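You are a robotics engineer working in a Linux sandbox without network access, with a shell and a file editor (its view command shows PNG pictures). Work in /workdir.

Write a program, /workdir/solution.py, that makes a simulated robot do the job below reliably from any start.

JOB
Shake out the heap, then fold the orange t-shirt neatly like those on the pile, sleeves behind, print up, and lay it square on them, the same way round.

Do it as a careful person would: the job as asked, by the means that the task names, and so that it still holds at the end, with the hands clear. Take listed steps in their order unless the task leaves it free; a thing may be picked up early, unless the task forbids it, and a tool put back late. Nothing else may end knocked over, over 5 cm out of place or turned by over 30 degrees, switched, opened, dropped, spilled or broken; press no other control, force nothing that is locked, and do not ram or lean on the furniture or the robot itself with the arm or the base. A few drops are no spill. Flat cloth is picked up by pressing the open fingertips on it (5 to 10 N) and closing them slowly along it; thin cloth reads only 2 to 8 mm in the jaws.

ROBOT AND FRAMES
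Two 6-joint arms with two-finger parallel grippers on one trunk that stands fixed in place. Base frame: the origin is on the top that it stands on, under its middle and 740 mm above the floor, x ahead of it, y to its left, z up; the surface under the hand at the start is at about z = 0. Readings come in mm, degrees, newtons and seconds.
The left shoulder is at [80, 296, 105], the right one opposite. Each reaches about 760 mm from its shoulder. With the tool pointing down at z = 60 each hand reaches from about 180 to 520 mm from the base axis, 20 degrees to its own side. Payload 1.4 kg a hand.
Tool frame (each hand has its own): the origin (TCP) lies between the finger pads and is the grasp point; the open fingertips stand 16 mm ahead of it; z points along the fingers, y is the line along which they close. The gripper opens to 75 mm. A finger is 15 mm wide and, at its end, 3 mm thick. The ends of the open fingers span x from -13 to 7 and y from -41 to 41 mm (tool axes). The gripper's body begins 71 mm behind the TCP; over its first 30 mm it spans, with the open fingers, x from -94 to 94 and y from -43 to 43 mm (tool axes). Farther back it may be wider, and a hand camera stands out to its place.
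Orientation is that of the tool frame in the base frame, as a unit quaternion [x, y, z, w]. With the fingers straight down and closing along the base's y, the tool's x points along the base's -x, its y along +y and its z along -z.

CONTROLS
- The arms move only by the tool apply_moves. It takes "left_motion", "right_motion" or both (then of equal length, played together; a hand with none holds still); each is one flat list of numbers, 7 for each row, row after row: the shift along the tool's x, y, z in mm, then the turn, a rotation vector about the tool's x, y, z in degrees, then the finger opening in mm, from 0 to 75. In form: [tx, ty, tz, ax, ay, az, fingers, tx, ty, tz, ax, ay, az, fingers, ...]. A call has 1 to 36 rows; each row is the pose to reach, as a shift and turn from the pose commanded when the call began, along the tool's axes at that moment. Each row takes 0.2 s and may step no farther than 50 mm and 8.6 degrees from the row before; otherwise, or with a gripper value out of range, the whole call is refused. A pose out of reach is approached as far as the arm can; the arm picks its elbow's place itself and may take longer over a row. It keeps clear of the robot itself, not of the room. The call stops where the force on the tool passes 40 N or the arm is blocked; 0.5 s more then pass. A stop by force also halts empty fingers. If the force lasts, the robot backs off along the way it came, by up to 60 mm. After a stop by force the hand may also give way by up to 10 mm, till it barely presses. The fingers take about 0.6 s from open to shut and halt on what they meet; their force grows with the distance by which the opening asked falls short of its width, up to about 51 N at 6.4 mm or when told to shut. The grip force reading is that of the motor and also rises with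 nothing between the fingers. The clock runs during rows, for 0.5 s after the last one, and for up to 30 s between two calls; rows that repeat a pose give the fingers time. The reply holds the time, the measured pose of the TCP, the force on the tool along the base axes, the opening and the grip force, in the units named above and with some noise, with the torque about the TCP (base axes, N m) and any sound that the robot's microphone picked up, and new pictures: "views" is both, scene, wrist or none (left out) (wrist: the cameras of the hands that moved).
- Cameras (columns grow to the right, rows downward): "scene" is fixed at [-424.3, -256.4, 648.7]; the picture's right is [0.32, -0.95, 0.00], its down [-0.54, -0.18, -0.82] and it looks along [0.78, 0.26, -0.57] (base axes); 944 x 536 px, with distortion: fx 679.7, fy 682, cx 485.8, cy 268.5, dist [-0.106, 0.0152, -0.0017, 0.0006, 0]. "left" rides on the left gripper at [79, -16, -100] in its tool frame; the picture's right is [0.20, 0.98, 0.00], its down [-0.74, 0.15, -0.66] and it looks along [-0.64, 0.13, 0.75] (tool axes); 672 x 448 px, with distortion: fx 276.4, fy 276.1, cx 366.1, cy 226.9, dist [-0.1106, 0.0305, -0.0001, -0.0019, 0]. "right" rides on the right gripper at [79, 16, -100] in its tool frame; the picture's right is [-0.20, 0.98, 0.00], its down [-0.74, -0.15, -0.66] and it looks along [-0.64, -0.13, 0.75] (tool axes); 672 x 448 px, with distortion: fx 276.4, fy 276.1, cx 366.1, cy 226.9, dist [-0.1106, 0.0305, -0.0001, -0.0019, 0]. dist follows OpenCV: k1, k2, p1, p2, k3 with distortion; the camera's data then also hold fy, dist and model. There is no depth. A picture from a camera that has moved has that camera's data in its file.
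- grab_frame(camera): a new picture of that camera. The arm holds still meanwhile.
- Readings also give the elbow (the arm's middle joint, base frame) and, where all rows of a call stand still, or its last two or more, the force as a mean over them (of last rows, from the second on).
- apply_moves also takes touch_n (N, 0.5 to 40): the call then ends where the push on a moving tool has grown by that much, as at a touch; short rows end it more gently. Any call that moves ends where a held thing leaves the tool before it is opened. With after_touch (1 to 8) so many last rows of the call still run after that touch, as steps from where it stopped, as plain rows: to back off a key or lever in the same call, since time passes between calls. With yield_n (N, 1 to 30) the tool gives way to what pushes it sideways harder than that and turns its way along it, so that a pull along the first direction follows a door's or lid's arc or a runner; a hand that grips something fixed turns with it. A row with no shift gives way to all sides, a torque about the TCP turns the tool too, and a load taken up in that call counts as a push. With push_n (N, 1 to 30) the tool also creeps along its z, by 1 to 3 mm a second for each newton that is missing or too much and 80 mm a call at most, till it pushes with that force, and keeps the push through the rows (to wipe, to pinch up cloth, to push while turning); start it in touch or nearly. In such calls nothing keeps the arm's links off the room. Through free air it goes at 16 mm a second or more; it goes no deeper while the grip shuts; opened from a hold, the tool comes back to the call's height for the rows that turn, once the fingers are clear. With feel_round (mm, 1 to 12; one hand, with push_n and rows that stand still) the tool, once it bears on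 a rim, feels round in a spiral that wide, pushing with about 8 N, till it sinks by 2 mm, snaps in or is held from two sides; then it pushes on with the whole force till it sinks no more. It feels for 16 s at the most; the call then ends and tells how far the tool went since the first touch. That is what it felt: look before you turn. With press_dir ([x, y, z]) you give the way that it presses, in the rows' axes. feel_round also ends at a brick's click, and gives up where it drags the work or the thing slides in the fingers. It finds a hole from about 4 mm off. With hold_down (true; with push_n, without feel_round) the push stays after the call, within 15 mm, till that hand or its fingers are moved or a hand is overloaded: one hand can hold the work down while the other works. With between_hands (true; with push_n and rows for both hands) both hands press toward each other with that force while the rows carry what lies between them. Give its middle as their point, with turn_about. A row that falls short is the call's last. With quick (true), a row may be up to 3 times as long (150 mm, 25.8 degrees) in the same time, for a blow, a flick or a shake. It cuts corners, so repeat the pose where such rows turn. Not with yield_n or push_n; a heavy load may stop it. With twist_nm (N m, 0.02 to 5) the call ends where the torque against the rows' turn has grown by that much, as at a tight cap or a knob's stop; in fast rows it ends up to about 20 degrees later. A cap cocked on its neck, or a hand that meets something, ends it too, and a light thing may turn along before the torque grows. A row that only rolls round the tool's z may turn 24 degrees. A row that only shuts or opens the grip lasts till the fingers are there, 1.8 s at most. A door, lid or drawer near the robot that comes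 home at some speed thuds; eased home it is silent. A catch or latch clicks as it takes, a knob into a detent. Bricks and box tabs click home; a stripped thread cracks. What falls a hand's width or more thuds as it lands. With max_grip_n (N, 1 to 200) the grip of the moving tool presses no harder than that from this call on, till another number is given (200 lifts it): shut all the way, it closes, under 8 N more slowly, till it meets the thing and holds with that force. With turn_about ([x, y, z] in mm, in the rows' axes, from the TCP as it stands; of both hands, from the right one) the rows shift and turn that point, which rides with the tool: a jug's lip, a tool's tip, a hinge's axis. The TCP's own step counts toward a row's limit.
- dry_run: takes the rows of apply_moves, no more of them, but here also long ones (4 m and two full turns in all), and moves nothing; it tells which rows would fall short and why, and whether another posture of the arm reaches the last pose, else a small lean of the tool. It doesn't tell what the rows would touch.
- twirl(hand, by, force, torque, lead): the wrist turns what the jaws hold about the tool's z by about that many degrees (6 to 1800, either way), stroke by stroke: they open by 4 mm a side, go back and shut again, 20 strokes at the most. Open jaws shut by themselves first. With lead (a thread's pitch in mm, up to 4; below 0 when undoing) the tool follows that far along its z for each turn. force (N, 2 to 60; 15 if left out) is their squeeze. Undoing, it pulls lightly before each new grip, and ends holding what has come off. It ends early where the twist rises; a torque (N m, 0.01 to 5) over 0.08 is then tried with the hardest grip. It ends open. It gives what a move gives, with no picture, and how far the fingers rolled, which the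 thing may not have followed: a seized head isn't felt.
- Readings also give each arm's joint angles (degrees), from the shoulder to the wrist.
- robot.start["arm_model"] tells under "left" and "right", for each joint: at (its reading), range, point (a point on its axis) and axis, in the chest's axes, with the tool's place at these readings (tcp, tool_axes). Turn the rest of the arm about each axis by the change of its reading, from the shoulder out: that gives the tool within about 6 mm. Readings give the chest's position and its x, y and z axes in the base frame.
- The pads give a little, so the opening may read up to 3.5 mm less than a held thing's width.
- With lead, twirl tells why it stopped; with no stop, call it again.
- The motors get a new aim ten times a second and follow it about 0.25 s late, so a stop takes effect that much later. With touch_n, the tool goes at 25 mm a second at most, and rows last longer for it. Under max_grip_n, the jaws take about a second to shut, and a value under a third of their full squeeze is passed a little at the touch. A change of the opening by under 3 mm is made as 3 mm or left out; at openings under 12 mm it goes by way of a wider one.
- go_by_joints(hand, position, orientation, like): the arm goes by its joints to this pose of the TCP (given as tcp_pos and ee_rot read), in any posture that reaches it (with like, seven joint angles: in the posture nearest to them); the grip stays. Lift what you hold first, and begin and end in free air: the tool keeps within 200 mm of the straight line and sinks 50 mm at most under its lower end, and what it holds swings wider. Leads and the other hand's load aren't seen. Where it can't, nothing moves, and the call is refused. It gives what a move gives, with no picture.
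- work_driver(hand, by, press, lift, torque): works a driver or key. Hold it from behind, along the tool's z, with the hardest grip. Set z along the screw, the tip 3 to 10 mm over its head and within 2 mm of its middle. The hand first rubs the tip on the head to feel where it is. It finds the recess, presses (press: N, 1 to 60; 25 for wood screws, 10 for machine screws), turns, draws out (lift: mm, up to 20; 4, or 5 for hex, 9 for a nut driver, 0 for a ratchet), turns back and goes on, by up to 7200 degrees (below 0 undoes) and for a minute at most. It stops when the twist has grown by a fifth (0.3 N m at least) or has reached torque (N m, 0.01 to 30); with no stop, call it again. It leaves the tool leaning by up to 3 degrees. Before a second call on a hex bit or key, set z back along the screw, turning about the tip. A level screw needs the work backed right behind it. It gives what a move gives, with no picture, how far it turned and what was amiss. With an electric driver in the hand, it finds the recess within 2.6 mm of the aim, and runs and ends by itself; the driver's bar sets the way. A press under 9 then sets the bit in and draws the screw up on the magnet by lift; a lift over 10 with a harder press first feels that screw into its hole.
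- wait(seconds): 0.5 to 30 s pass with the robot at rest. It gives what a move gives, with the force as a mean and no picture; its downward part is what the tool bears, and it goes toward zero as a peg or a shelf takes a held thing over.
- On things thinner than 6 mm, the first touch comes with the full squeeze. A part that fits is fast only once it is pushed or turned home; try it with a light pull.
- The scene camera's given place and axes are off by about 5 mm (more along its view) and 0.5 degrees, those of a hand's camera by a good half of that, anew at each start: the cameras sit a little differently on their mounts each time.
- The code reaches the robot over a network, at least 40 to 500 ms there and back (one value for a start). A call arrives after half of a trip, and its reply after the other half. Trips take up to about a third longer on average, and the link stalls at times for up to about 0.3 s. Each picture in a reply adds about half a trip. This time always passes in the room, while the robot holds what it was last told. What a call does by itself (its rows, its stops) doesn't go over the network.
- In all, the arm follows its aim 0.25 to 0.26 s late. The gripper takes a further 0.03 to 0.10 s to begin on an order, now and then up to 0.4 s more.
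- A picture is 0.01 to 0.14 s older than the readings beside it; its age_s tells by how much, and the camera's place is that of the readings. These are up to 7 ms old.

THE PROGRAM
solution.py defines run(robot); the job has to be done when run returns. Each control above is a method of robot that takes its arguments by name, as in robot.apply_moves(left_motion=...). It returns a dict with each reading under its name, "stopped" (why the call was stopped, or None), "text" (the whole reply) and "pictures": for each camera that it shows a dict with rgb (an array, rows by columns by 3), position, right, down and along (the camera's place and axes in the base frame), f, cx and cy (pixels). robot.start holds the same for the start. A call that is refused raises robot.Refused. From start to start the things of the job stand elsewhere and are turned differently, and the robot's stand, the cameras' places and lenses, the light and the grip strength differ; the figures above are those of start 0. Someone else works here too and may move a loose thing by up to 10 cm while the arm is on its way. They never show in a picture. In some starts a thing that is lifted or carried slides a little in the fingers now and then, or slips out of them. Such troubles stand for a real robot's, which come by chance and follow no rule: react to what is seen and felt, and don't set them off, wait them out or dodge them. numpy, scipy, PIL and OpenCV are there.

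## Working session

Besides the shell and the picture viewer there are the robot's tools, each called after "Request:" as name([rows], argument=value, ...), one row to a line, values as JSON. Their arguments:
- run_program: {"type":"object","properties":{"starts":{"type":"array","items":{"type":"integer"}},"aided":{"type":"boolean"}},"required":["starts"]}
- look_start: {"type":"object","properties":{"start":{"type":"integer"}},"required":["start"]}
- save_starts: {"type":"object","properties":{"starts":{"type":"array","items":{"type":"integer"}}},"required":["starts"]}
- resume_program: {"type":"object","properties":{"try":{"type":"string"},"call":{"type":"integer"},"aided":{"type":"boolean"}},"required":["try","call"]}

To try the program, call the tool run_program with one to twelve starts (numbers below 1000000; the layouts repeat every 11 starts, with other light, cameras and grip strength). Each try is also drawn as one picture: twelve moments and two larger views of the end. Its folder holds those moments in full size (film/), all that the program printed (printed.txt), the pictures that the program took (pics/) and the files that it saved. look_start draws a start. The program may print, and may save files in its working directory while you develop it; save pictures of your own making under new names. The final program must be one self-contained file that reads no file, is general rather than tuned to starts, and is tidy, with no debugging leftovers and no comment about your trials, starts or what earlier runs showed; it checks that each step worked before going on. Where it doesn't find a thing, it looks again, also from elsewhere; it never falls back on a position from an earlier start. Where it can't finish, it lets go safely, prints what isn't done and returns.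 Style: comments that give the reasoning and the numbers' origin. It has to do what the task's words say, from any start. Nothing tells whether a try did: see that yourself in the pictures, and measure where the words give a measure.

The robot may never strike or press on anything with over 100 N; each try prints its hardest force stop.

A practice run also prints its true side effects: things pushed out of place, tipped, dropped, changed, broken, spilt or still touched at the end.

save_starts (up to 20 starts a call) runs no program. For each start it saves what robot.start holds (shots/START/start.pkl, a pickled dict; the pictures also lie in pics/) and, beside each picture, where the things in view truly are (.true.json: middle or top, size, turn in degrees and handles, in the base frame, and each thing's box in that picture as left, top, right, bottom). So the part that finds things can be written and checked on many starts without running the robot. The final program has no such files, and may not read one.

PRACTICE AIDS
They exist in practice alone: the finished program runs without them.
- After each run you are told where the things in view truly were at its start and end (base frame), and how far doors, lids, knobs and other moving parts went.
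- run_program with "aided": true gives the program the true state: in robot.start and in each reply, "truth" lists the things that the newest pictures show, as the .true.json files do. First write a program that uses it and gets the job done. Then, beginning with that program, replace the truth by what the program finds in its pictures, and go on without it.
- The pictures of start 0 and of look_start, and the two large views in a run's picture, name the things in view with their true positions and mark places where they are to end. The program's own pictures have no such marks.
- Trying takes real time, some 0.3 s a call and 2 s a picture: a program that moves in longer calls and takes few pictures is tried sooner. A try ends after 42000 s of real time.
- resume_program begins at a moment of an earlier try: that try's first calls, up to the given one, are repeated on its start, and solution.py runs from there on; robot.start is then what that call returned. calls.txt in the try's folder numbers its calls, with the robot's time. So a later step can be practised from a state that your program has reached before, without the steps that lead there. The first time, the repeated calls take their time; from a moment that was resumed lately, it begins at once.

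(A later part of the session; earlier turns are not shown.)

```bash
cd /workdir && ls && ls src dev runs | head -150 && wc -l src/*.py dev/*.py
```

```text
__pycache__
dev
pics
runs
shots
solution.py
src
start0
tmp
dev:
base.py
common.py
e1.py
e10.py
e11.py
e2.py
e3.py
e4.py
e5.py
e6.py
e7.py
e8.py
e9.py
harness.py
lib0.py
lib1.py
mk.sh
none.py
state

runs:
002_start12
003_start0
004_start0
004_start2
004_start5
004_start6
005_start0
005_start2
005_start3
005_start4
005_start5
005_start6
005_start7
005_start8
008_start0
008_start10
008_start11
008_start13
008_start15
008_start2
008_start3
008_start5
008_start6
008_start7
008_start8
008_start9
009_start0
009_start2
009_start3
009_start5
010_start0
010_start10
010_start11
010_start13
010_start15
010_start2
010_start3
010_start5
010_start6
010_start7
010_start8
010_start9
011_start0
011_start2
011_start3
011_start5
012_start0
012_start10
012_start11
012_start13
012_start15
012_start2
012_start3
012_start5
012_start6
012_start7
012_start8
012_start9
013_start0
013_start10
013_start11
013_start13
013_start15
013_start2
013_start3
013_start5
013_start6
013_start7
013_start8
013_start9
014_start5
015_start7
016_start0
016_start10
016_start11
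016_start13
016_start15
016_start2
016_start3
016_start5
016_start6
016_start7
016_start8
016_start9

src:
a_motion.py
b_vision.py
c_look.py
d_hands.py
e_spread.py
   313 src/a_motion.py
   211 src/b_vision.py
   137 src/c_look.py
   242 src/d_hands.py
   212 src/e_spread.py
    22 dev/base.py
    29 dev/common.py
    16 dev/e1.py
   135 dev/e10.py
   136 dev/e11.py
    36 dev/e2.py
    43 dev/e3.py
    32 dev/e4.py
    19 dev/e5.py
    65 dev/e6.py
    27 dev/e7.py
   121 dev/e8.py
   147 dev/e9.py
    62 dev/harness.py
    98 dev/lib0.py
    22 dev/lib1.py
     1 dev/none.py
  2126 total
```

```bash
cd /workdir && cat dev/e11.py dev/base.py dev/harness.py dev/mk.sh
```

```text
LIMIT = 4300
F = 84.
class Strip:
    """collar to the left; `at` counts down from the collar's tips and in from the far edge"""
    def __init__(self, sight):
        up = direction(90); out = -left_of(up); along = sight.outline @ up
        edge = np.array([sight.border(sight.centre + (t - sight.centre @ up) * up, out) for t in np.linspace(along.min() + 30, along.max() - 70, 12)])
        slope, offset = np.polyfit(edge @ up, edge @ out, 1)
        self.up = unit(up + slope * out); self.inward = left_of(self.up)
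        self.top, way, self.misfit = sight.yoke(self.up, YOKE[np.abs(YOKE[:, 1]) <= 70])
        self.half = (self.top - offset * out) @ self.inward; self.origin = self.top - self.half * self.inward
        self.length = (self.top - sight.border(self.top - 200 * self.up, -self.up)) @ self.up
        self.widths = [(sight.border(self.at(t, 40), self.inward) - self.origin) @ self.inward for t in (60, 100, 140, 200, 280, self.length - 30)]
        e, a = sight.emblem()
        log('strip half %.0f length %.0f misfit %.1f way %.0f bow %.1f' % (self.half, self.length, self.misfit, heading(way) - heading(self.up), np.abs(edge @ out - slope * (edge @ up) - offset).max()), np.round(self.widths), 'print', a, (e - self.origin) @ self.inward if a else '')
    def at(self, down, across): return self.origin - down * self.up + across * self.inward
def second_fold(w, s, spy, var):
    st = Strip(s); W = np.clip(st.half + F, 164, 178); n, u = st.inward, st.up
    spots = {'left': s.border(st.at(100, W), u) - 20 * u, 'right': s.border(st.at(300, W), -u) + 18 * u}
    cost, gs = w.best_grasps({h: (p, heading(n)) for h, p in spots.items()}); log('cost', cost)
    show(s, 'fold1', list(spots.values()) + [st.top], [[st.at(0, 0), st.at(st.length, 0), st.at(st.length, W), st.at(0, W)]], spy=spy)
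    w.pinch(gs, opening=34)
    a = {h: w.arms[h].tip()[:2] + SIDE[h] * 2 * u for h in HANDS}; R = {h: w.arms[h].orientation() for h in HANDS}
    top = {'left': (138, 136), 'right': (100, 98)} if 't' in var else dict.fromkeys(HANDS, (125, 128))
    def at(f, g, pace=.6): return {**{h: (xyz(a[h] - f * top[h][0] * n, 10 + g * (top[h][1] - 10)), R[h]) for h in HANDS}, 'pace': pace}
    w.go(at(.2, .3), at(1, 1, .7), {'hold': HANDS, 'rows': 1}); w.check_hold(HANDS); hanging(w, spy, 'fold2')
    w.go(at(.8, .9), at(0.03, 0.02)); w.check_hold(HANDS); w.release(HANDS, 28)
def half_fold(w, s, spy, var):
    st = Strip(s); u, n = st.up, st.inward; D = 205; H = 50 if 'L' in var else 110 if 'H' in var else 80
    mid = st.at(D, 80); spots = {'left': s.border(mid, -n) + 14 * n, 'right': s.border(mid, n) - 14 * n}
    cost, gs = w.best_grasps({h: (p, heading(n)) for h, p in spots.items()}); log('cost', cost)
    show(s, 'strip', list(spots.values()), spy=spy); w.pinch(gs, opening=40)
    a = {h: w.arms[h].tip()[:2] - SIDE[h] * 2 * n for h in HANDS}; R = {h: w.arms[h].orientation() for h in HANDS}
    rest = st.length - D; T = 2 * rest - 24 - .7 * H + 40
    path = [(.1 * H, .5 * H), (.3 * H, H)] + [(t, H) for t in np.linspace(.3 * H, T - 90, 4)[1:]] + [(T - 30, 26), (T, 12)]
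    q = {h: w.arms[h].q for h in HANDS}; steps = []
    for t, z in path:
        q = w.solve({h: reach(xyz(a[h] - t * u, z), w.arms[h].orientation(q[h]) if 0 else R[h], (1.5, .1, .6)) for h in HANDS}, q)[0]
        steps.append({**q, 'straight': True, 'pace': .55})
    w.go(*steps[:4]); w.check_hold(HANDS); hanging(w, spy, 'half'); w.go(*steps[4:]); w.check_hold(HANDS); w.release(HANDS, 28)
class Packet:
    def __init__(self, sight, up):
        xy = sight.grid.xy[sight.mask]; best = None
        for u in direction(heading(up) + np.arange(-40, 41, 1.)).T:
            low, high = np.percentile(xy @ np.array([u, left_of(u)]).T, [1, 99], axis=0)
            if best is None or np.prod(high - low) < best[0]: best = (np.prod(high - low), u, low, high)
        _, self.up, low, high = best; self.size = (high - low) / .98 + 3; self.centre = (low + high) / 2 @ [self.up, left_of(self.up)]
        log('packet', self.centre, '%.0f' % heading(self.up), self.size, 'fill %.2f' % (sight.area / np.prod(self.size)))
    def box(self): return self.centre + np.array([[-1, -1], [-1, 1], [1, 1], [1, -1]]) * self.size / 2 @ [self.up, left_of(self.up)]
def tow_plan(w, pk, goal, goal_up, leads, scale=1.):
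    best = None; t = np.linspace(0, 1, 41)[:, None]
    for lead in leads:
        d = np.min(pk.size / 2 / (np.abs(direction(lead)) + 1e-6)) - 12; behind = scale * (72 ** 2 / d + d) - d
        e0, e1 = direction(heading(pk.up) + lead), direction(heading(goal_up) + lead); a0, a1 = pk.centre - behind * e0, goal - behind * e1; D = np.linalg.norm(a1 - a0)
        for k0, k1 in itertools.product((.15, .3, .45, .6, .8, 1.), (.05, .1, .2, .3, .45, .6)):
            p = [a0, a0 + k0 * D * e0, a1 - k1 * D * e1, a1]
            axle = (1 - t) ** 3 * p[0] + 3 * t * (1 - t) ** 2 * p[1] + 3 * t * t * (1 - t) * p[2] + t ** 3 * p[3]
            e = unit((1 - t) ** 2 * (p[1] - p[0]) + 2 * t * (1 - t) * (p[2] - p[1]) + t * t * (p[3] - p[2]))
            yaw = np.degrees(np.unwrap(np.arctan2(e[:, 1], e[:, 0]))) - lead; up = direction(yaw).T; centre = axle + behind * e
            far = centre[:, 0] + np.abs(up) @ pk.size / 2 - (w.room.far - 10)
            cost = 3 * np.maximum(far, 0).max() ** 2
            for foot, r in ((w.arms['right'].base, 62), (w.arms['left'].base, 62), (np.zeros(2), 62)):
                rel = foot - centre; gap = np.linalg.norm(np.maximum(np.abs(np.c_[(rel * up).sum(1), (rel * left_of(up)).sum(1)]) - pk.size / 2, 0), axis=1)
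                cost += 3 * np.maximum(r - gap, 0).max() ** 2
            step = np.linalg.norm(np.diff(axle, axis=0), axis=1) + 1e-6; near = np.linalg.norm(centre - goal, axis=1)[1:] < 200
            cost += (np.diff(yaw) ** 2 / step * (1 + 5 * near)).sum()
            if best is None or cost < best[0]: best = (cost, lead, centre + d * e, yaw, centre, d)
    log('tow plan cost %.0f lead %.0f' % best[:2]); return best
def side_shot(w, spy, tag):
    hanging(w, spy, tag); cv2.imwrite('h%02d_%s_r.jpg' % (COUNT[0], tag), w.grab('right')['rgb'][..., ::-1])
def let_go(w, h):
    back = -w.arms[h].orientation()[:, 2]; tip = w.arms[h].tip(); R = w.arms[h].orientation()
    w.go({h: (tip + [0, 0, 6], R), 'grip': 24., 'rows': 3}, {h: (tip + 45 * back + [0, 0, 6], R), 'pace': .4}, {h: (tip + 45 * back + [0, 0, 90], R)})
def tow(w, s, pk, goal, goal_up, leads, top, lift, tilt, spy, scale=1.):
    h = 'right'; cost, lead, grip, yaw, centre, d = tow_plan(w, pk, goal, goal_up, leads, scale); e = direction(heading(pk.up) + lead)
    edge = s.border(pk.centre, e); show(s, 'packet', [edge], [pk.box(), np.vstack([grip, grip[::-1]])], spy=spy, z=12)
    w.scoop(h, edge, -e, tilt, 14, 58); w.check_hold([h]); R = w.arms[h].orientation(); g0 = w.arms[h].tip()[:2]
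    rel = (g0 - pk.centre) @ e; log('grip at %.0f planned %.0f' % (rel, d)); steps = []; lefts = []
    along = np.r_[0, np.cumsum(np.linalg.norm(np.diff(grip, axis=0), axis=1))]; pick = [0]
    for k in range(1, 41):
        if along[k] - along[pick[-1]] > 45 or abs(yaw[k] - yaw[pick[-1]]) > 10 or k == 40: pick.append(k)
    for k in pick[1:]:
        e = direction(yaw[k] + lead); left = along[-1] - along[k]; tip = centre[k] + rel * e
        gap = np.linalg.norm(tip - goal)
        z = min(np.interp(left, [0, 90], [top + 16, top + lift]), np.interp(gap, [190, 270], [top + lift, 25])) if top else 22 - 8 * (k == 40)
        steps.append({h: (xyz(tip, z), turn([0, 0, yaw[k] - yaw[0]]) @ R), 'pace': .55}); lefts.append(left); log('   ', tip, '%.0f %.0f' % (z, yaw[k]))
    cut = [int(np.abs(np.array(lefts) - v).argmin()) + 1 for v in (300, 120)]
    w.go({h: w.raised(h, 22), 'pace': .5}, *steps[:cut[0]])
    if top: side_shot(w, spy, 'towA')
    if cut[1] > cut[0]: w.go(*steps[cut[0]:cut[1]])
    if top: side_shot(w, spy, 'towB')
    w.go(*steps[cut[1]:]); w.check_hold([h]); let_go(w, h)
def look_pile(w, spy, tag, centre, c, marks=()):
    ps = [w.look_at('right', xyz(centre, 40), 340, off) for off in (-70 * c, 70 * c)]; w.anchor()
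    x, y = centre; box = centre + np.array([[-1, -1], [-1, 1], [1, 1], [1, -1]]) * [99.5, 90] @ [c, left_of(c)]
    s = Sight(ps, w.room, 52, Grid((x - 220, x + 220), (y - 220, y + 280), 2.0), True); pk = Packet(s, c)
    log('off', (pk.centre - centre) @ np.array([c, left_of(c)]).T, 'turn %.0f' % wrap(heading(pk.up) - heading(c)), [(t['name'][7:11], t['centre'], t['yaw']) for t in w.reply.get('truth', []) if 'folded' in t['name']])
    show(s, tag, [], [box, pk.box()], spy=spy, grid=Grid((x - 200, x + 200), (y - 280, y + 280), 1.0), z=52); hanging(w, spy, tag)
    return s, pk
def nudge(w, s, pk, centre, c, spy, top=41):
    h = 'right'; u, l = pk.up, left_of(pk.up); want, spin = centre - pk.centre, np.radians(wrap(heading(c) - heading(u))); C = 72.; best = None
    if np.hypot(np.linalg.norm(want), 110 * spin) < 12: return False
    for out, side in ((-u, l), (l, u), (-l, u)):
        for t in (-55, -28, 0, 28, 55):
            edge = s.border(pk.centre + t * side, out); p = edge - 14 * out - pk.centre
            A = np.vstack([C * C * np.eye(2) + np.outer(p, p), 110 * left_of(p)]) / (C * C + p @ p); b = np.r_[want, 110 * spin]
            v = np.linalg.lstsq(A, b, rcond=None)[0]
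            if v @ out < .35 * np.linalg.norm(v): continue
            miss = np.linalg.norm(A @ v - b) + .03 * abs(t)
            if best is None or miss < best[0]: best = (miss, edge, out, v, np.degrees((A @ v)[2] / 110))
    if best is None or best[0] > .8 * np.linalg.norm(b): log('no nudge helps'); return False
    miss, edge, out, v, spin = best; log('nudge', edge, out, v, '%.0f miss %.0f' % (spin, miss))
    w.scoop(h, edge, -out, 25, 14, 54, top); w.check_hold([h]); R = w.arms[h].orientation(); g = w.arms[h].tip()
    w.go({h: (xyz(g[:2] + .2 * v, top + 22), R), 'pace': .4}, {h: (xyz(g[:2] + v + 3 * out, top + 16), turn([0, 0, spin]) @ R), 'pace': .35}); let_go(w, h)
    return True
def fold_all(w, flat, spy, var, centre, c):
    try: w.lay_crosswise(flat, -F)
    except Missed: again(w, 3, lambda s: w.lay_crosswise(Flat(s), -F))
    again(w, 6, lambda s: second_fold(w, s, spy, var))
    again(w, 8, lambda s: half_fold(w, s, spy, var)); s = w.survey(12); pk = Packet(s, direction(90)); hanging(w, spy, 'packet')
    place(w, s, pk, spy, var, centre, c)
def place(w, s, pk, spy, var, centre, c):
    lift = 100 if 'U' in var else 30 if 'D' in var else 55
    if 'S' in var:
        tow(w, s, pk, np.array([270., -200]), direction(heading(c) + 45), [180], 0, 0, 40, spy); s = w.survey(12); pk = Packet(s, direction(heading(c) + 45))
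        tow(w, s, pk, centre + 6 * c, c, [-150], 41, lift, 40, spy, .85)
    else: tow(w, s, pk, centre + 6 * c, c, [180], 41, lift, 40, spy, .7 if 'k' in var else .9)
    for k in range(3):
        s, pk = look_pile(w, spy, 'end', centre, c)
        if k == 2 or not nudge(w, s, pk, centre, c, spy): break
def experiment(spy):
    var = VARIANTS[START]; log('variant', var)
    w, s = begin(spy)
    pile = [t for t in spy.start['truth'] if 'blue' in t['name']][0]; c = direction(pile['yaw'] + 90); centre = np.array(pile['centre'][:2])
    fold_all(w, w.shake_out(s), spy, var, centre, c)
VARIANTS = {-1: 'tMS', 0: 'tM', 2: 'tLk', 3: 'HU', 5: 'tMD', 6: 'tHk', 7: 'LU', 8: 'MDk', 9: 'tLD', 10: 'tM', 11: 'Mk', 13: 'tMUk', 15: 'tHD', 24: 'Lk', 26: 'tM'}
def hanging(w, spy, tag):
    cv2.imwrite('h%02d_%s.jpg' % (COUNT[0], tag), w.grab('scene')['rgb'][..., ::-1])
def begin(spy):
    w = Spreader(spy)
    pics = [w.picture(c, spy.start['pictures'][c]) for c in ('left', 'right', 'scene')]
    for q in ([22, -8, 92, 84, 90, -60], [-5, -14, 102, 64, 90, 50], SURVEY):
        w.go({h: np.array(q, float) for h in HANDS}, {'hold': HANDS, 'rows': 2})
        pics += [w.picture(h) for h in HANDS]
    pics.append(w.picture('scene'))
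    for c in ('left', 'right', 'scene'):
        own = [p for p in pics if (p.hand or 'scene') == c]; w.wood[c] = wood_colour(own)
        for p in own: p.wood = w.wood[c]
    n = calibrate(pics, w.arms); measure_room(pics, w.room)
    log('calib', n, w.room.far, w.room.left, w.room.right, w.wood)
    save_state(w)
    with open('calib.pkl', 'wb') as f: pickle.dump([dict(p.__dict__, rgb=cv2.imencode('.png', p.rgb)[1], free=cv2.imencode('.png', p.free)[1]) for p in pics], f)
    return w, Sight(pics[-3:-1], w.room, 10)
def again(w, z, fn):
    for k in range(3):
        try: return fn(w.survey(z))
        except Missed: log('MISSED')
    raise Trouble('missed thrice')


# ================================================================ development harness
import os, pickle, time, traceback, re
START = int(re.search(r'start(\d+)', os.getcwd()).group(1)) if re.search(r'start(\d+)', os.getcwd()) else -1
T0 = time.time()
np.set_printoptions(suppress=True, linewidth=170, precision=1)
def log(*a):
    with open('log.txt', 'a') as f: print(*a, file=f)
class Spy:
    def __init__(s, robot): s.r, s.start, s.Refused, s.n, s.truth = robot, robot.start, robot.Refused, 0, None
    def __getattr__(s, name):
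        def call(**kw):
            r = getattr(s.r, name)(**kw); s.n += 1
            if name != 'grab_frame':
                rows = max([len(kw.get(h + '_motion', ())) // 7 for h in HANDS])
                log('#%d %s %d rows t=%.1f wall=%.0f %s' % (s.n, name[:5], rows, r.get('time', -1), time.time() - T0, r.get('stopped') or ''),
                    *['| %s %s F%s o%.1f g%.0f' % (h[0], np.round(r[h + '_tcp_pos']), np.round(r[h + '_ft_force']), r[h + '_opening'], r[h + '_grip_force']) for h in HANDS if h + '_motion' in kw],
                    *[k for k in r if ' hand ' in k or 'sound' in k or 'heard' in k])
            for t in (r.get("truth") or [] if name == "grab_frame" else []):
                if 'orange' in t['name']:
                    s.truth = t
                    log('#%d   truth' % s.n, {k: t[k] for k in t if k in ('own_corners', 'neck', 'lies_open', 'top_z', 'size', 'yaw')})
            return r
        return call
def mosaic(sight, z=3):
    pts = sight.grid.at(z); acc = 0; ws = 1e-6
    for p in sight.pictures:
        w = (p.sample(p.free, pts) > 0) * (p.place[2] / np.linalg.norm(pts - p.place, axis=-1)) ** 12
        acc = acc + w[..., None] * p.sample(p.rgb, pts); ws = ws + w
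    return np.ascontiguousarray((acc / ws[..., None]).astype(np.uint8)[..., ::-1])
COUNT = [0]
def show(sight, tag, marks=(), lines=(), spy=None, grid=None, z=3):
    COUNT[0] += 1
    big = Sight.__new__(Sight); big.grid = grid or Grid((0, 470), (-330, 330), 1.0); big.pictures = sight.pictures
    im = mosaic(big, z); px = lambda p: tuple(int(round(v)) for v in big.grid.to_cell(np.asarray(p)[:2])[::-1])
    for p in sight.outline[::4]: cv2.circle(im, px(p), 0, (0, 255, 0))
    for m in marks: cv2.circle(im, px(m), 5, (255, 0, 0), 2)
    for l in lines: cv2.polylines(im, [np.array([px(p) for p in l])], True, (255, 255, 0), 1)
    if spy and spy.truth and 'own_corners' in spy.truth:
        for n, c in zip(('h', 'h', 's', 's', 'n'), spy.truth['own_corners'] + [spy.truth['neck']]):
            cv2.putText(im, n, np.add(px(c), (-4, 4)), 0, .5, (255, 255, 255), 1)
    cv2.imwrite('v%02d_%s.jpg' % (COUNT[0], tag), im)
    with open('v%02d.pkl' % COUNT[0], 'wb') as f:
        pickle.dump([dict(p.__dict__, rgb=cv2.imencode('.png', p.rgb)[1], free=cv2.imencode('.png', p.free)[1]) for p in sight.pictures], f)
    log('  view', COUNT[0], tag, 'call', spy.n if spy else '', 'area %.0f unseen %d' % (sight.area, len(sight.unseen)))
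def save_state(w):
    with open('/workdir/dev/state/%d.pkl' % START, 'wb') as f:
        pickle.dump((w.room.__dict__, {h: {k: v for k, v in w.arms[h].__dict__.items() if k != 'room'} for h in HANDS}), f)
def resume(cls, spy):
    w = cls.__new__(cls); w.robot, w.reply, w.room = spy, spy.start, Room()
    room, arms = pickle.load(open('/workdir/dev/state/%d.pkl' % START, 'rb')); w.room.__dict__.update(room); w.arms = {}
    for h in HANDS:
        a = w.arms[h] = Arm.__new__(Arm); a.__dict__.update(arms[h]); a.room = w.room
    w.adrift = set(HANDS); w.anchor()
    for h in HANDS:
        w.arms[h].grip = OPEN if w.reply[h + '_opening'] > 15 else 0.0
    return w
def run(robot):
    try: experiment(Spy(robot))
    except Exception:
        log(traceback.format_exc()); print(traceback.format_exc().splitlines()[-1][-120:])
#!/bin/bash
# mk.sh experiment-file [extra src files]
cd /workdir
( echo 'import os; os.environ["OPENBLAS_NUM_THREADS"]="1"; os.environ["OMP_NUM_THREADS"]="1"'; cat src/[a-z]_*.py ${@:2} dev/harness.py $1 ) > solution.py; python3 -m py_compile solution.py && wc -l solution.py
```

```bash
cd /workdir && cat src/a_motion.py src/b_vision.py
```

```text
import itertools

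import cv2
import numpy as np
from scipy import ndimage
from scipy.spatial.transform import Rotation

HANDS = ("left", "right")
OTHER = {"left": "right", "right": "left"}
SIDE = {"left": 1.0, "right": -1.0}          # sign of the arm's y
JOINTS = [0, 1, 3, 4, 5, 6]                  # the third of the seven readings is a dummy
TIP = np.array([-3.0, 0.0, 16.0])            # middle of the fingertips' ends, tool frame
OPEN = 75.0
ROW_MM, ROW_DEG = 48.0, 8.3                  # just inside a row's limits of 50 mm and 8.6 degrees


class Trouble(Exception):
    """A step did not work; the message says what was seen or felt."""


class Missed(Trouble):
    """A pinch took no cloth, and everything lies as it did."""


# ---------------------------------------------------------------- geometry

def unit(v):
    v = np.asarray(v, float)
    return v / (np.linalg.norm(v, axis=-1, keepdims=True) + 1e-12)


def heading(v):
    return float(np.degrees(np.arctan2(v[1], v[0])))


def direction(degrees):
    return np.array([np.cos(np.radians(degrees)), np.sin(np.radians(degrees))])


def wrap(degrees):
    return (degrees + 180.0) % 360.0 - 180.0


def turn(rotvec_degrees):
    return Rotation.from_rotvec(np.radians(rotvec_degrees)).as_matrix()


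def turn_between(a, b):
    """Rotation vector (degrees, in a's axes) that takes orientation a to b."""
    return np.degrees(Rotation.from_matrix(a.T @ b).as_rotvec())


def tool(yaw, lean=0.0):
    """Fingers down, closing square to the heading `yaw` and leaning to point that way."""
    return turn([0, 0, yaw]) @ turn([0, 180.0 - lean, 0])


def xyz(xy, z):
    return np.array([xy[0], xy[1], z], float)


# ---------------------------------------------------------------- one arm

class Room:
    """The bounds of the free space over the table, and the robot's fixed parts as balls."""

    def __init__(self):
        self.far, self.left, self.right = 435.0, 440.0, -420.0      # cautious, until measured
        mast = [[0, 0, 30, 55], [0, 0, 90, 40], [-25, 0, 170, 30], [-50, 0, 250, 30]]
        # Shoulders and foot plates, with the 30 mm that the robot itself keeps from them.
        bases = [[60, side * y, z, r] for side in (1, -1) for y, z, r in ((300, 97, 78), (228, 0, 72), (372, 0, 72))]
        self.fixed = np.array(mast + bases, float)
        self.caution = 0.0              # more clearance, for a move that is tried again


class Arm:
    """Kinematics of one arm, both as the motors read it and as it truly stands."""

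    # Balls that cover the hand, tool frame: x, y, z, radius (from the gripper's stated spans).
    HAND = np.array([[-45, 0, -160, 38], [-45, 0, -115, 40], [-70, 32, -72, 24], [-70, -32, -72, 24],
                     [-15, 25, -62, 26], [-15, -25, -62, 26], [30, 0, -110, 16], [85, 0, -105, 16],
                     [-3, 22, -14, 20], [-3, -22, -14, 20]], float)

    def __init__(self, name, start, room):
        model, chest = start["arm_model"][name], np.array(start["chest position"])
        self.name, self.room = name, room
        self.zero = np.array(model["at"])[JOINTS]
        self.limits = np.array(model["range"])[JOINTS] + [2.0, -2.0]
        self.limits[2, 0] = 25.0            # the arm is straight at 12 degrees, and rows can't be followed near there
        axes = unit(np.array(model["axis"])[JOINTS])
        self.cross = np.cross(np.eye(3), axes[:, None])
        self.axes, self.points = axes, np.array(model["point"])[JOINTS] + chest
        self.base = self.points[0, :2]
        self.tcp = np.array(model["tcp"]) + chest
        self.axes0 = Rotation.from_matrix(np.array(model["tool_axes"]).T).as_matrix()
        _, shoulder, elbow, wrist, motor, _ = self.points
        ahead = axes[4] * np.sign((motor - wrist) @ axes[4])
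        hump = 55 * unit(np.cross(wrist - elbow, axes[2]))     # the forearm starts off the elbow's axis
        balls = [(1, shoulder + f * (elbow - shoulder), 40) for f in (0.25, 0.5, 0.75, 1.0)]
        balls += [(2, elbow + f * (wrist - elbow) + (1 - f) * hump, 40) for f in (0, 0.25, 0.5, 0.75, 1)]
        balls += [(3, motor + 25 * ahead, 42)]
        balls += [(5, self.tcp + self.axes0 @ b[:3], b[3]) for b in self.HAND]
        self.link, self.centres, self.radii = (np.array(v) for v in zip(*balls))
        # What the calibration finds: joint offsets, a shift, and how the camera sits on its mount.
        self.offset, self.shift = np.zeros(6), np.zeros(3)
        self.mount_turn, self.mount_shift = np.zeros(3), np.zeros(3)
        lens = start["pictures"][name]
        place, axes_now = np.array(start[name + "_tcp_pos"]), Rotation.from_quat(start[name + "_ee_rot"]).as_matrix()
        self.lens_at = axes_now.T @ (lens["position"] - place)
        self.lens_axes = axes_now.T @ np.stack([lens["right"], lens["down"], lens["along"]], 1)
        self.q, self.grip = self.zero.copy(), OPEN         # as commanded
        self.commanded = (place, axes_now)

    def links(self, q):
        """Each link's turn and shift away from the start posture, for rows of joint readings."""
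        angle = np.radians(np.atleast_2d(q) - self.zero)[..., None, None]
        own = np.eye(3) + np.sin(angle) * self.cross + (1 - np.cos(angle)) * (self.cross @ self.cross)
        slip = self.points - (own @ self.points[..., None])[..., 0]
        turns, shifts = [own[:, 0]], [slip[:, 0]]
        for i in range(1, 6):
            shifts.append(shifts[-1] + (turns[-1] @ slip[:, i, :, None])[..., 0])
            turns.append(turns[-1] @ own[:, i])
        return np.stack(turns, 1), np.stack(shifts, 1)

    def read_pose(self, q, shift=0.0):
        """TCP, tool axes and the balls' centres, where the robot believes them to be."""
        turns, shifts = self.links(q)
        shifts = shifts + shift
        balls = (turns[:, self.link] @ self.centres[..., None])[..., 0] + shifts[:, self.link]
        return turns[:, 5] @ self.tcp + shifts[:, 5], turns[:, 5] @ self.axes0, balls

    def true_pose(self, q):
        return self.read_pose(q + self.offset, self.shift)

    def tip(self, q=None):
        tcp, axes, _ = self.true_pose(self.q if q is None else q)
        return tcp[0] + axes[0] @ TIP

    def orientation(self, q=None):
        return self.true_pose(self.q if q is None else q)[1][0]

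    def lens(self, tcp, axes):
        return tcp + axes @ (self.lens_at + self.mount_shift), axes @ turn(self.mount_turn) @ self.lens_axes

    def balls(self, q=None):
        return np.c_[self.true_pose(self.q if q is None else q)[2][0], self.radii]

    def crowding(self, q, balls, read, others):
        """By how many mm (or degrees) each clearance is missed.

        The room meets the true `balls`; the robot guards itself by those it has `read`, and `others`."""
        room, r, n = self.room, self.radii, len(balls)
        hand, hand_r = read[:, -len(self.HAND):], self.HAND[:, 3]
        # The elbow swings out behind the table, where the walls have door frames and ledges: more room there.
        aside = r + 45 + 0.6 * np.maximum(-80 - balls[..., 0], 0)
        gaps = [room.far - 12 - r - balls[..., 0], room.left - aside - balls[..., 1],
                balls[..., 1] - aside - room.right, (balls[..., 2] - r - 4)[:, :-2],
                2 * (q - self.limits[:, 0]), 2 * (self.limits[:, 1] - q)]
        # The margins are those at which dry_run stops objecting, plus a few millimetres.
        for mine, mine_r, theirs, their_r, margin in (
                (read[:, 4:], r[4:], others, r, 31),
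                (hand, hand_r, room.fixed[None, :, :3], room.fixed[:, 3], 14),
                (hand, hand_r, read[:, :4], r[:4], 22)):
            apart = np.linalg.norm(mine[:, :, None] - theirs[:, None], axis=-1)
            gaps.append((apart - mine_r[:, None] - their_r - margin - room.caution).min(2).reshape(n, -1))
        return np.maximum(-np.hstack(gaps), 0)


def reach(tip, axes, firm=(0.6, 0.2, 0.4), exact=3.0):
    """Task: the fingertips at `tip`. The orientation gives way, most easily about the closing line."""
    def task(tcp, now):
        return np.hstack([exact * (tcp + now @ TIP - tip), turn_between(axes, now) * firm])
    return task


# ---------------------------------------------------------------- both arms

class Mover:
    """Plans paths in joint space and plays them as rows."""

    def __init__(self, robot):
        self.robot, self.reply, self.room = robot, robot.start, Room()
        self.arms = {h: Arm(h, robot.start, self.room) for h in HANDS}
        self.adrift = set(HANDS)
        self.anchor()

    def joints(self, h):
        return np.array(self.reply[h + "_joint angles"])[JOINTS]

    def take_reading(self, h):
        self.arms[h].q = self.joints(h)
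        self.arms[h].commanded = (np.array(self.reply[h + "_tcp_pos"]), Rotation.from_quat(self.reply[h + "_ee_rot"]).as_matrix())

    def anchor(self):
        """Rows count from the commanded pose, which can't be read: where it is in doubt, command the present one."""
        for h in sorted(self.adrift):
            self.take_reading(h)
            try:
                self.reply = self.robot.go_by_joints(hand=h, position=list(self.reply[h + "_tcp_pos"]),
                                                     orientation=list(self.reply[h + "_ee_rot"]),
                                                     like=list(self.reply[h + "_joint angles"]))
                self.adrift.remove(h)
            except self.robot.Refused:
                pass            # the measured pose is then the best guess, good to some millimetres

    def solve(self, tasks, near, steps=40):
        """Postures near `near` that best meet each hand's task(tcp, axes) = 0 and keep their clearances.

        A hand without a task stays as it is. Returns the postures and the cost that remains."""
        hands, n = list(tasks), 6 * len(tasks)
        probe = np.vstack([np.zeros(n), 0.02 * np.eye(n)])
        still = {h: self.arms[h].read_pose(near[h])[2] for h in HANDS if h not in tasks}
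        q, best, damping = np.concatenate([near[h] for h in hands]), None, 0.02
        for _ in range(steps):
            tried = dict(zip(hands, np.split(q + probe, len(hands), 1)))
            poses = {h: self.arms[h].true_pose(tried[h]) for h in hands}
            read = {**still, **{h: self.arms[h].read_pose(tried[h])[2] for h in hands}}
            miss = np.hstack([tasks[h](*poses[h][:2]) for h in hands]
                             + [3 * self.arms[h].crowding(tried[h], poses[h][2], read[h], read[OTHER[h]]) for h in hands])
            cost = miss[0] @ miss[0]
            if best is None or cost < best[1]:
                settled = best is not None and best[1] - cost < 1e-3 * cost + 0.01
                best, damping = (q, cost, miss), damping / 3
                if settled:
                    break
            else:
                damping = 6 * damping + 0.05
            slope = (best[2][1:] - best[2][0]) / 0.02
            step = np.linalg.solve(slope @ slope.T + damping * np.eye(n), -slope @ best[2][0])
            q = best[0] + step * min(1.0, 25.0 / (np.abs(step).max() + 1e-9))
        return {**near, **dict(zip(hands, np.split(best[0], len(hands))))}, best[1]

    def postures(self, aims, near):
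        """Postures for {hand: (tip, axes)}."""
        return self.solve({h: reach(*aim) for h, aim in aims.items()}, near)[0]

    def stretch_of(self, h, a, b):
        """The share of one row's limit that the step between two postures takes."""
        tcp, axes, _ = self.arms[h].read_pose(np.array([a, b]))
        return max(np.linalg.norm(tcp[1] - tcp[0]) / ROW_MM, np.linalg.norm(turn_between(*axes)) / ROW_DEG)

    def leg(self, a, b, hands, straight, pace, rows):
        """Postures, one a row, from a to b; the fingertips go straight, or as the joints take them."""
        def blend(f):
            return {h: a[h] + f * (b[h] - a[h]) for h in HANDS}

        quarters = [blend(f) for f in np.linspace(0, 1, 5)]
        length = max(sum(self.stretch_of(h, u[h], v[h]) for u, v in zip(quarters, quarters[1:])) for h in hands)
        n = max(rows, int(np.ceil(1.05 * length / pace)))
        path = [a]
        for k in range(1, n):
            f, guide, tasks = k / n, blend(k / n), {}
            for h in hands:
                arm = self.arms[h]
                tip = (1 - f) * arm.tip(a[h]) + f * arm.tip(b[h]) if straight else arm.tip(guide[h])
                tasks[h] = reach(tip, arm.orientation(guide[h]), (0.5, 0.5, 0.5), 3.0 if straight else 0.3)
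            path.append(self.solve(tasks, {h: path[-1][h] + (b[h] - a[h]) / n for h in HANDS}, 8)[0])
        return path[1:] + [b]

    def move(self, *steps, pace=1.0, **options):
        """Plays steps in one go. A step holds for each moving hand (tip, axes) or a joint posture.

        It may also hold "grip" (one opening, or one a hand), "rows" (at least so many) and "pace"
        (share of the greatest speed). Returns None, or why the robot stopped short."""
        hands = [h for h in HANDS if any(h in s or h in np.atleast_1d(s.get("hold", ())) for s in steps)]
        q = {h: self.arms[h].q for h in HANDS}
        grip = {h: self.arms[h].grip for h in HANDS}
        limit = 3.0 if options.get("quick") else 1.0
        rows = []
        for step in steps:
            aims = {h: step[h] for h in hands if isinstance(step.get(h), tuple)}
            given = {h: np.asarray(step[h], float) for h in hands if h in step and h not in aims}
            goal = self.postures(aims, {**q, **given}) if aims else {**q, **given}
            path = self.leg(q, goal, hands, step.get("straight", not given), limit * step.get("pace", pace),
                            step.get("rows", 1))
            want = step.get("grip", {})
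            want = {**grip, **(want if isinstance(want, dict) else dict.fromkeys(hands, want))}
            for k, there in enumerate(path, 1):
                parts = next(n for n in itertools.count(1) if all(
                    self.stretch_of(h, *pair) < limit for h in hands
                    for pair in itertools.pairwise(np.linspace(q[h], there[h], n + 1))))
                for part in range(1, parts + 1):
                    f = (k - 1 + part / parts) / len(path)
                    rows.append({h: (q[h] + part / parts * (there[h] - q[h]), grip[h] + f * (want[h] - grip[h]))
                                 for h in hands})
                q = there
            grip = want
        for first in range(0, len(rows), 36):
            why = self.play(rows[first:first + 36], options)
            if why:
                return why
        return None

    def play(self, rows, options):
        motions, poses = {}, {}
        for h in rows[0]:
            place, axes = self.arms[h].commanded
            poses[h] = self.arms[h].read_pose(np.array([row[h][0] for row in rows]))
            table = np.c_[(poses[h][0] - place) @ axes, turn_between(axes, poses[h][1]), [row[h][1] for row in rows]]
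            motions[h + "_motion"] = table.ravel().tolist()
        self.reply = self.robot.apply_moves(**motions, **options)
        why = self.reply["stopped"] or ("out of reach" if "out of reach" in self.reply["text"] else None)
        for h in rows[0]:
            arm = self.arms[h]
            arm.q, arm.grip = rows[-1][h]
            arm.commanded = (poses[h][0][-1], poses[h][1][-1])
            if why:
                # The command was cut off near where the hand stands; the next anchor makes that exact.
                self.take_reading(h)
                self.adrift.add(h)
                if arm.grip > 0 or self.reply[h + "_opening"] > 15:
                    arm.grip = float(np.clip(self.reply[h + "_opening"], 0, OPEN))
        return why


# ---------------------------------------------------------------- pictures

class Picture:
    """A picture with its lens and the camera's best known place."""

    def __init__(self, data, hand=None, q=None):
        self.rgb, self.hand, self.q = data["rgb"], hand, q
        self.matrix = np.array([[data["f"], 0, data["cx"]], [0, data.get("fy", data["f"]), data["cy"]], [0, 0, 1.0]])
        self.dist = np.array(data.get("dist", np.zeros(5)), float)
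        self.place = np.array(data["position"], float)
        self.axes = np.stack([data["right"], data["down"], data["along"]], 1).astype(float)
        self.free, self.wood = None, None

    def project(self, points):
        d = (np.asarray(points, float) - self.place) @ self.axes
        x, y = (d[..., i] / np.maximum(d[..., 2], 1.0) for i in (0, 1))
        k1, k2, p1, p2, k3 = self.dist
        r2 = x * x + y * y
        k = 1 + r2 * (k1 + r2 * (k2 + r2 * k3))
        uv = np.stack([x * k + 2 * p1 * x * y + p2 * (r2 + 2 * x * x), y * k + p1 * (r2 + 2 * y * y) + 2 * p2 * x * y], -1)
        uv = uv * self.matrix.diagonal()[:2] + self.matrix[:2, 2]
        return np.where(((d[..., 2] > 1) & (r2 < 3.5))[..., None], uv, -1000.0).astype(np.float32)

    def sample(self, image, points, outside=0):
        uv = self.project(points)
        return cv2.remap(image, uv[..., 0], uv[..., 1], cv2.INTER_LINEAR, borderValue=(outside,) * 4)

    def logs(self):
        return np.log(cv2.GaussianBlur(self.rgb.astype(np.float32), (0, 0), 0.7) + 4)


class Grid:
    """A map of part of the table: rows run against x and columns against y."""

    def __init__(self, x, y, cell):
        self.cell, self.corner = cell, np.array([x[1], y[1]], float)
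        self.xy = np.stack(np.meshgrid(np.arange(x[1], x[0], -cell), np.arange(y[1], y[0], -cell), indexing="ij"), -1)

    def at(self, z):
        return np.dstack([self.xy, np.full(self.xy.shape[:2], float(z))])

    def to_xy(self, row_col):
        return self.corner - self.cell * np.asarray(row_col, float)

    def to_cell(self, xy):
        return (self.corner - np.asarray(xy, float)) / self.cell

    def read(self, image, xy):
        cells = self.to_cell(xy)
        return ndimage.map_coordinates(np.asarray(image, np.float32), [cells[..., 0], cells[..., 1]], order=1, mode="nearest")


def blur(image, sigma, weight=None):
    if weight is None:
        return cv2.GaussianBlur(np.asarray(image, np.float32), (0, 0), sigma)
    return blur(image * weight, sigma) / (blur(weight, sigma) + 1e-4)


def disc(radius):
    return cv2.getStructuringElement(cv2.MORPH_ELLIPSE, (2 * int(radius) + 1,) * 2)


def morph(mask, operation, radius):
    return cv2.morphologyEx(mask.astype(np.uint8), operation, disc(radius)) > 0


def chroma(logs):
    """log(R/G) and log(G/B): shade drops out, and a colour cast only shifts them."""
    return logs[..., :2] - logs[..., 1:]


# The open gripper as the left hand's camera sees it, in focal lengths from the picture's centre.
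# The right camera sees its mirror image.
OWN_GRIPPER = np.array([[-0.28, -0.21], [-0.88, 0.27], [-0.70, 0.58], [-0.52, 0.85], [0.52, 0.85], [0.77, 0.54],
                        [0.50, 0.11], [0.28, -0.11], [0.22, 0.41], [0.05, 0.41], [0.0, 0.48], [-0.42, 0.47]])


def unhidden(picture, balls):
    """Which pixels are not covered by the camera's own gripper or by the given balls."""
    free = np.ones(picture.rgb.shape[:2], np.uint8)
    if picture.hand:
        outline = OWN_GRIPPER * [SIDE[picture.hand], 1] * picture.matrix[0, 0] + picture.matrix[:2, 2]
        cv2.fillPoly(free, [outline.astype(np.int32)], 0)
        free = cv2.erode(free, disc(8))
    for ball in balls:
        sight = unit(ball[:3] - picture.place)
        across = unit(np.cross(sight, [0.3, 0.2, 1.0]))
        ring = np.array([direction(a) for a in range(0, 360, 30)]) @ [across, np.cross(sight, across)]
        uv = picture.project(ball[:3] + 1.1 * ball[3] * ring)
        if (uv[:, 0] > -999).sum() > 2:
            cv2.fillConvexPoly(free, cv2.convexHull(uv[uv[:, 0] > -999].astype(np.int32)), 0)
    free[:2], free[-2:], free[:, :2], free[:, -2:] = 0, 0, 0, 0
    return cv2.erode(free, disc(4))


def wood_colour(pictures):
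    """The chroma of the bare table in one camera's pictures: the commonest one where the table should be."""
    points = Grid((100, 420), (-420, 420), 5.0).at(0)
    colours = np.vstack([p.sample(chroma(p.logs()), points)[(p.sample(p.free, points) > 0) & (p.sample(p.rgb[..., 0], points) < 250)]
                         for p in pictures])
    counts, a, b = np.histogram2d(*colours.T, bins=75, range=[[-0.4, 1.1]] * 2)
    i, j = np.unravel_index(blur(counts, 1.2).argmax(), counts.shape)
    return np.array([a[i], b[j]], np.float32) + 0.01


def bare_wood(picture, grid):
    """Log brightness of the table from above, and where bare wood is seen."""
    points = grid.at(0)
    logs = picture.sample(picture.logs(), points)
    off = np.abs(blur(chroma(logs), 1.5) - picture.wood)
    bare = (picture.sample(picture.free, points) > 0) & (off[..., 0] < 0.08) & (off[..., 1] < 0.11)
    return logs.mean(-1), bare & (logs[..., 0] < np.log(252))


# ---------------------------------------------------------------- calibration

def grain(picture, grid):
    """The wood's grain and marks from above, evened out in contrast so that shadows drop out."""
    shade, bare = bare_wood(picture, grid)
    steep = picture.place[2] / np.linalg.norm(grid.at(0) - picture.place, axis=-1) > 0.42
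    bare = morph(morph(bare & steep, cv2.MORPH_CLOSE, 1), cv2.MORPH_ERODE, 2).astype(np.float32)
    detail = blur(shade, 1.0, bare) - blur(shade, 3.5, bare)
    return bare * detail / np.sqrt(blur(detail ** 2, 8, bare) + 1e-5), cv2.blur(bare, (49, 49))


def match_grain(first, second, grid, search, tolerance):
    """Pairs of table points that show the same patch of grain in two pictures."""
    (a, a_share), (b, b_share), half = first, second, 24
    b = cv2.copyMakeBorder(b, *[search] * 4, cv2.BORDER_CONSTANT)
    pairs = []
    for i in range(half, a.shape[0] - half, half):
        for j in range(half, a.shape[1] - half, half):
            if a_share[i, j] < 0.7 or b_share[i, j] < 0.6:
                continue
            fit = cv2.matchTemplate(b[i - half:i + half + 1 + 2 * search, j - half:j + half + 1 + 2 * search],
                                    a[i - half:i + half + 1, j - half:j + half + 1], cv2.TM_CCORR_NORMED)
            _, top, _, (x, y) = cv2.minMaxLoc(fit)
            if top > 0.4 and 0 < x < 2 * search and 0 < y < 2 * search:
                dy, dx = ((q - p) / (2 * (2 * top - p - q) + 1e-9)
                          for p, q in ((fit[y - 1, x], fit[y + 1, x]), (fit[y, x - 1], fit[y, x + 1])))
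                pairs.append(grid.to_xy([[i, j], [i + y + dy - search, j + x + dx - search]]))
    if len(pairs) < 6:
        return np.zeros((0, 2, 2))
    pairs = np.array(pairs)
    _, agree = cv2.estimateAffine2D(pairs[:, 0].copy(), pairs[:, 1].copy(), ransacReprojThreshold=tolerance)
    return pairs[agree.ravel() > 0] if agree is not None and agree.sum() >= 6 else pairs[:0]


def camera_slopes(arm, q):
    """How a hand camera's turn (degrees) and place (mm) follow the arm's 15 unknown errors."""
    turns, shifts = arm.links(np.array([q, arm.zero]))
    axes = (turns @ arm.axes[..., None])[..., 0]
    points = (turns @ arm.points[..., None])[..., 0] + shifts
    tcp, tool_axes, _ = arm.read_pose(np.array([q, arm.zero]))
    # The errors are taken about the start posture, where the TCP is right to a few millimetres.
    home = np.radians(np.cross(axes[1], tcp[1] - points[1])).T
    swing = np.radians(np.cross(axes[0], arm.lens(tcp[0], tool_axes[0])[0] - points[0])).T
    none = np.zeros((3, 3))
    return np.block([[axes[0].T, none, tool_axes[0], none], [swing - home, np.eye(3), none, tool_axes[0]]]), home


def calibrate(pictures, arms):
    """Finds the arms' and cameras' errors that make all pictures agree about the table's grain.

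    The hands stand 2 to 6 degrees from their readings, which is centimetres on the table. Nearly
    all of it acts as fixed offsets of the wrist's joints. Returns the number of matched patches."""
    n, grid = len(pictures), Grid((-50, 450), (-640, 640), 1.5)
    spread = np.r_[0.4, 0.4, 0.5, 2.0, 2.0, 2.5, [2.5] * 3, [0.3] * 3, [2.2] * 3]
    slopes, own = np.zeros((n, 6, 2, 15)), np.tile([0.5] * 3 + [6.0] * 3, (n, 1))      # scene camera, as stated
    for i, p in enumerate(pictures):
        if p.hand:
            slopes[i, :, HANDS.index(p.hand)] = camera_slopes(arms[p.hand], p.q)[0]
            own[i] = [0.25] * 3 + [1.0] * 3            # play in the joints, different in each picture
    slopes, prior = slopes.reshape(6 * n, 30), np.tile(spread, 2) ** 2
    stiffness = np.linalg.inv(slopes * prior @ slopes.T + np.diag(own.ravel() ** 2))
    places, axes = np.array([p.place for p in pictures]), np.array([p.axes for p in pictures])
    errors, count = np.zeros((n, 6)), 0

    def on_table(errors, which, rays):
        origin, ray = (places + errors[:, 3:])[which], ((turn(errors[:, :3]) @ axes)[which] @ rays[..., None])[..., 0]
        return origin[:, :2] - ray[:, :2] * (origin[:, 2] / ray[:, 2])[:, None]

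    for search, scale in ((30, 6.0), (8, 1.5)):          # coarse, then fine: cells to search, mm to tolerate
        grains = [grain(p, grid) for p in pictures]
        found = [(i, j, match_grain(grains[i], grains[j], grid, search, 2 * scale)) for i in range(n) for j in range(i)]
        which = np.concatenate([np.tile([i, j], (len(m), 1)) for i, j, m in found])
        spots, count = np.concatenate([m for _, _, m in found]), len(which)
        if count == 0:
            break
        sight = np.dstack([spots, np.zeros((count, 2))]) - np.array([p.place for p in pictures])[which]
        rays = (sight[:, :, None] @ np.array([p.axes for p in pictures])[which])[:, :, 0]
        for _ in range(8):
            hits = [on_table(errors, which[:, s], rays[:, s]) for s in (0, 1)]
            miss, slope = hits[0] - hits[1], np.zeros((count, 2, n, 6))
            for k, nudge in enumerate(0.01 * np.eye(6)):
                for s, sign in ((0, 100), (1, -100)):
                    slope[np.arange(count), :, which[:, s], k] = sign * (on_table(errors + nudge, which[:, s], rays[:, s]) - hits[s])
            # Neighbouring patches overlap and err together, so each counts as if good to 3 mm only.
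            weight = np.repeat(1 / (1 + (miss ** 2).sum(1) / scale ** 2) / 9, 2)
            slope = slope.reshape(2 * count, 6 * n)
            errors -= np.linalg.solve(slope.T * weight @ slope + stiffness,
                                      slope.T @ (weight * miss.ravel()) + stiffness @ errors.ravel()).reshape(n, 6)
        for p, place, frame, error in zip(pictures, places, axes, errors):
            p.place, p.axes = place + error[3:], turn(error[:3]) @ frame
    for h, found in zip(HANDS, (prior * (slopes.T @ stiffness @ errors.ravel())).reshape(2, 15)):
        arm = arms[h]
        arm.shift = found[6:9] - camera_slopes(arm, arm.zero)[1] @ found[:6]
        arm.offset, arm.mount_turn, arm.mount_shift = found[:6], found[9:12], found[12:]
    return count
```

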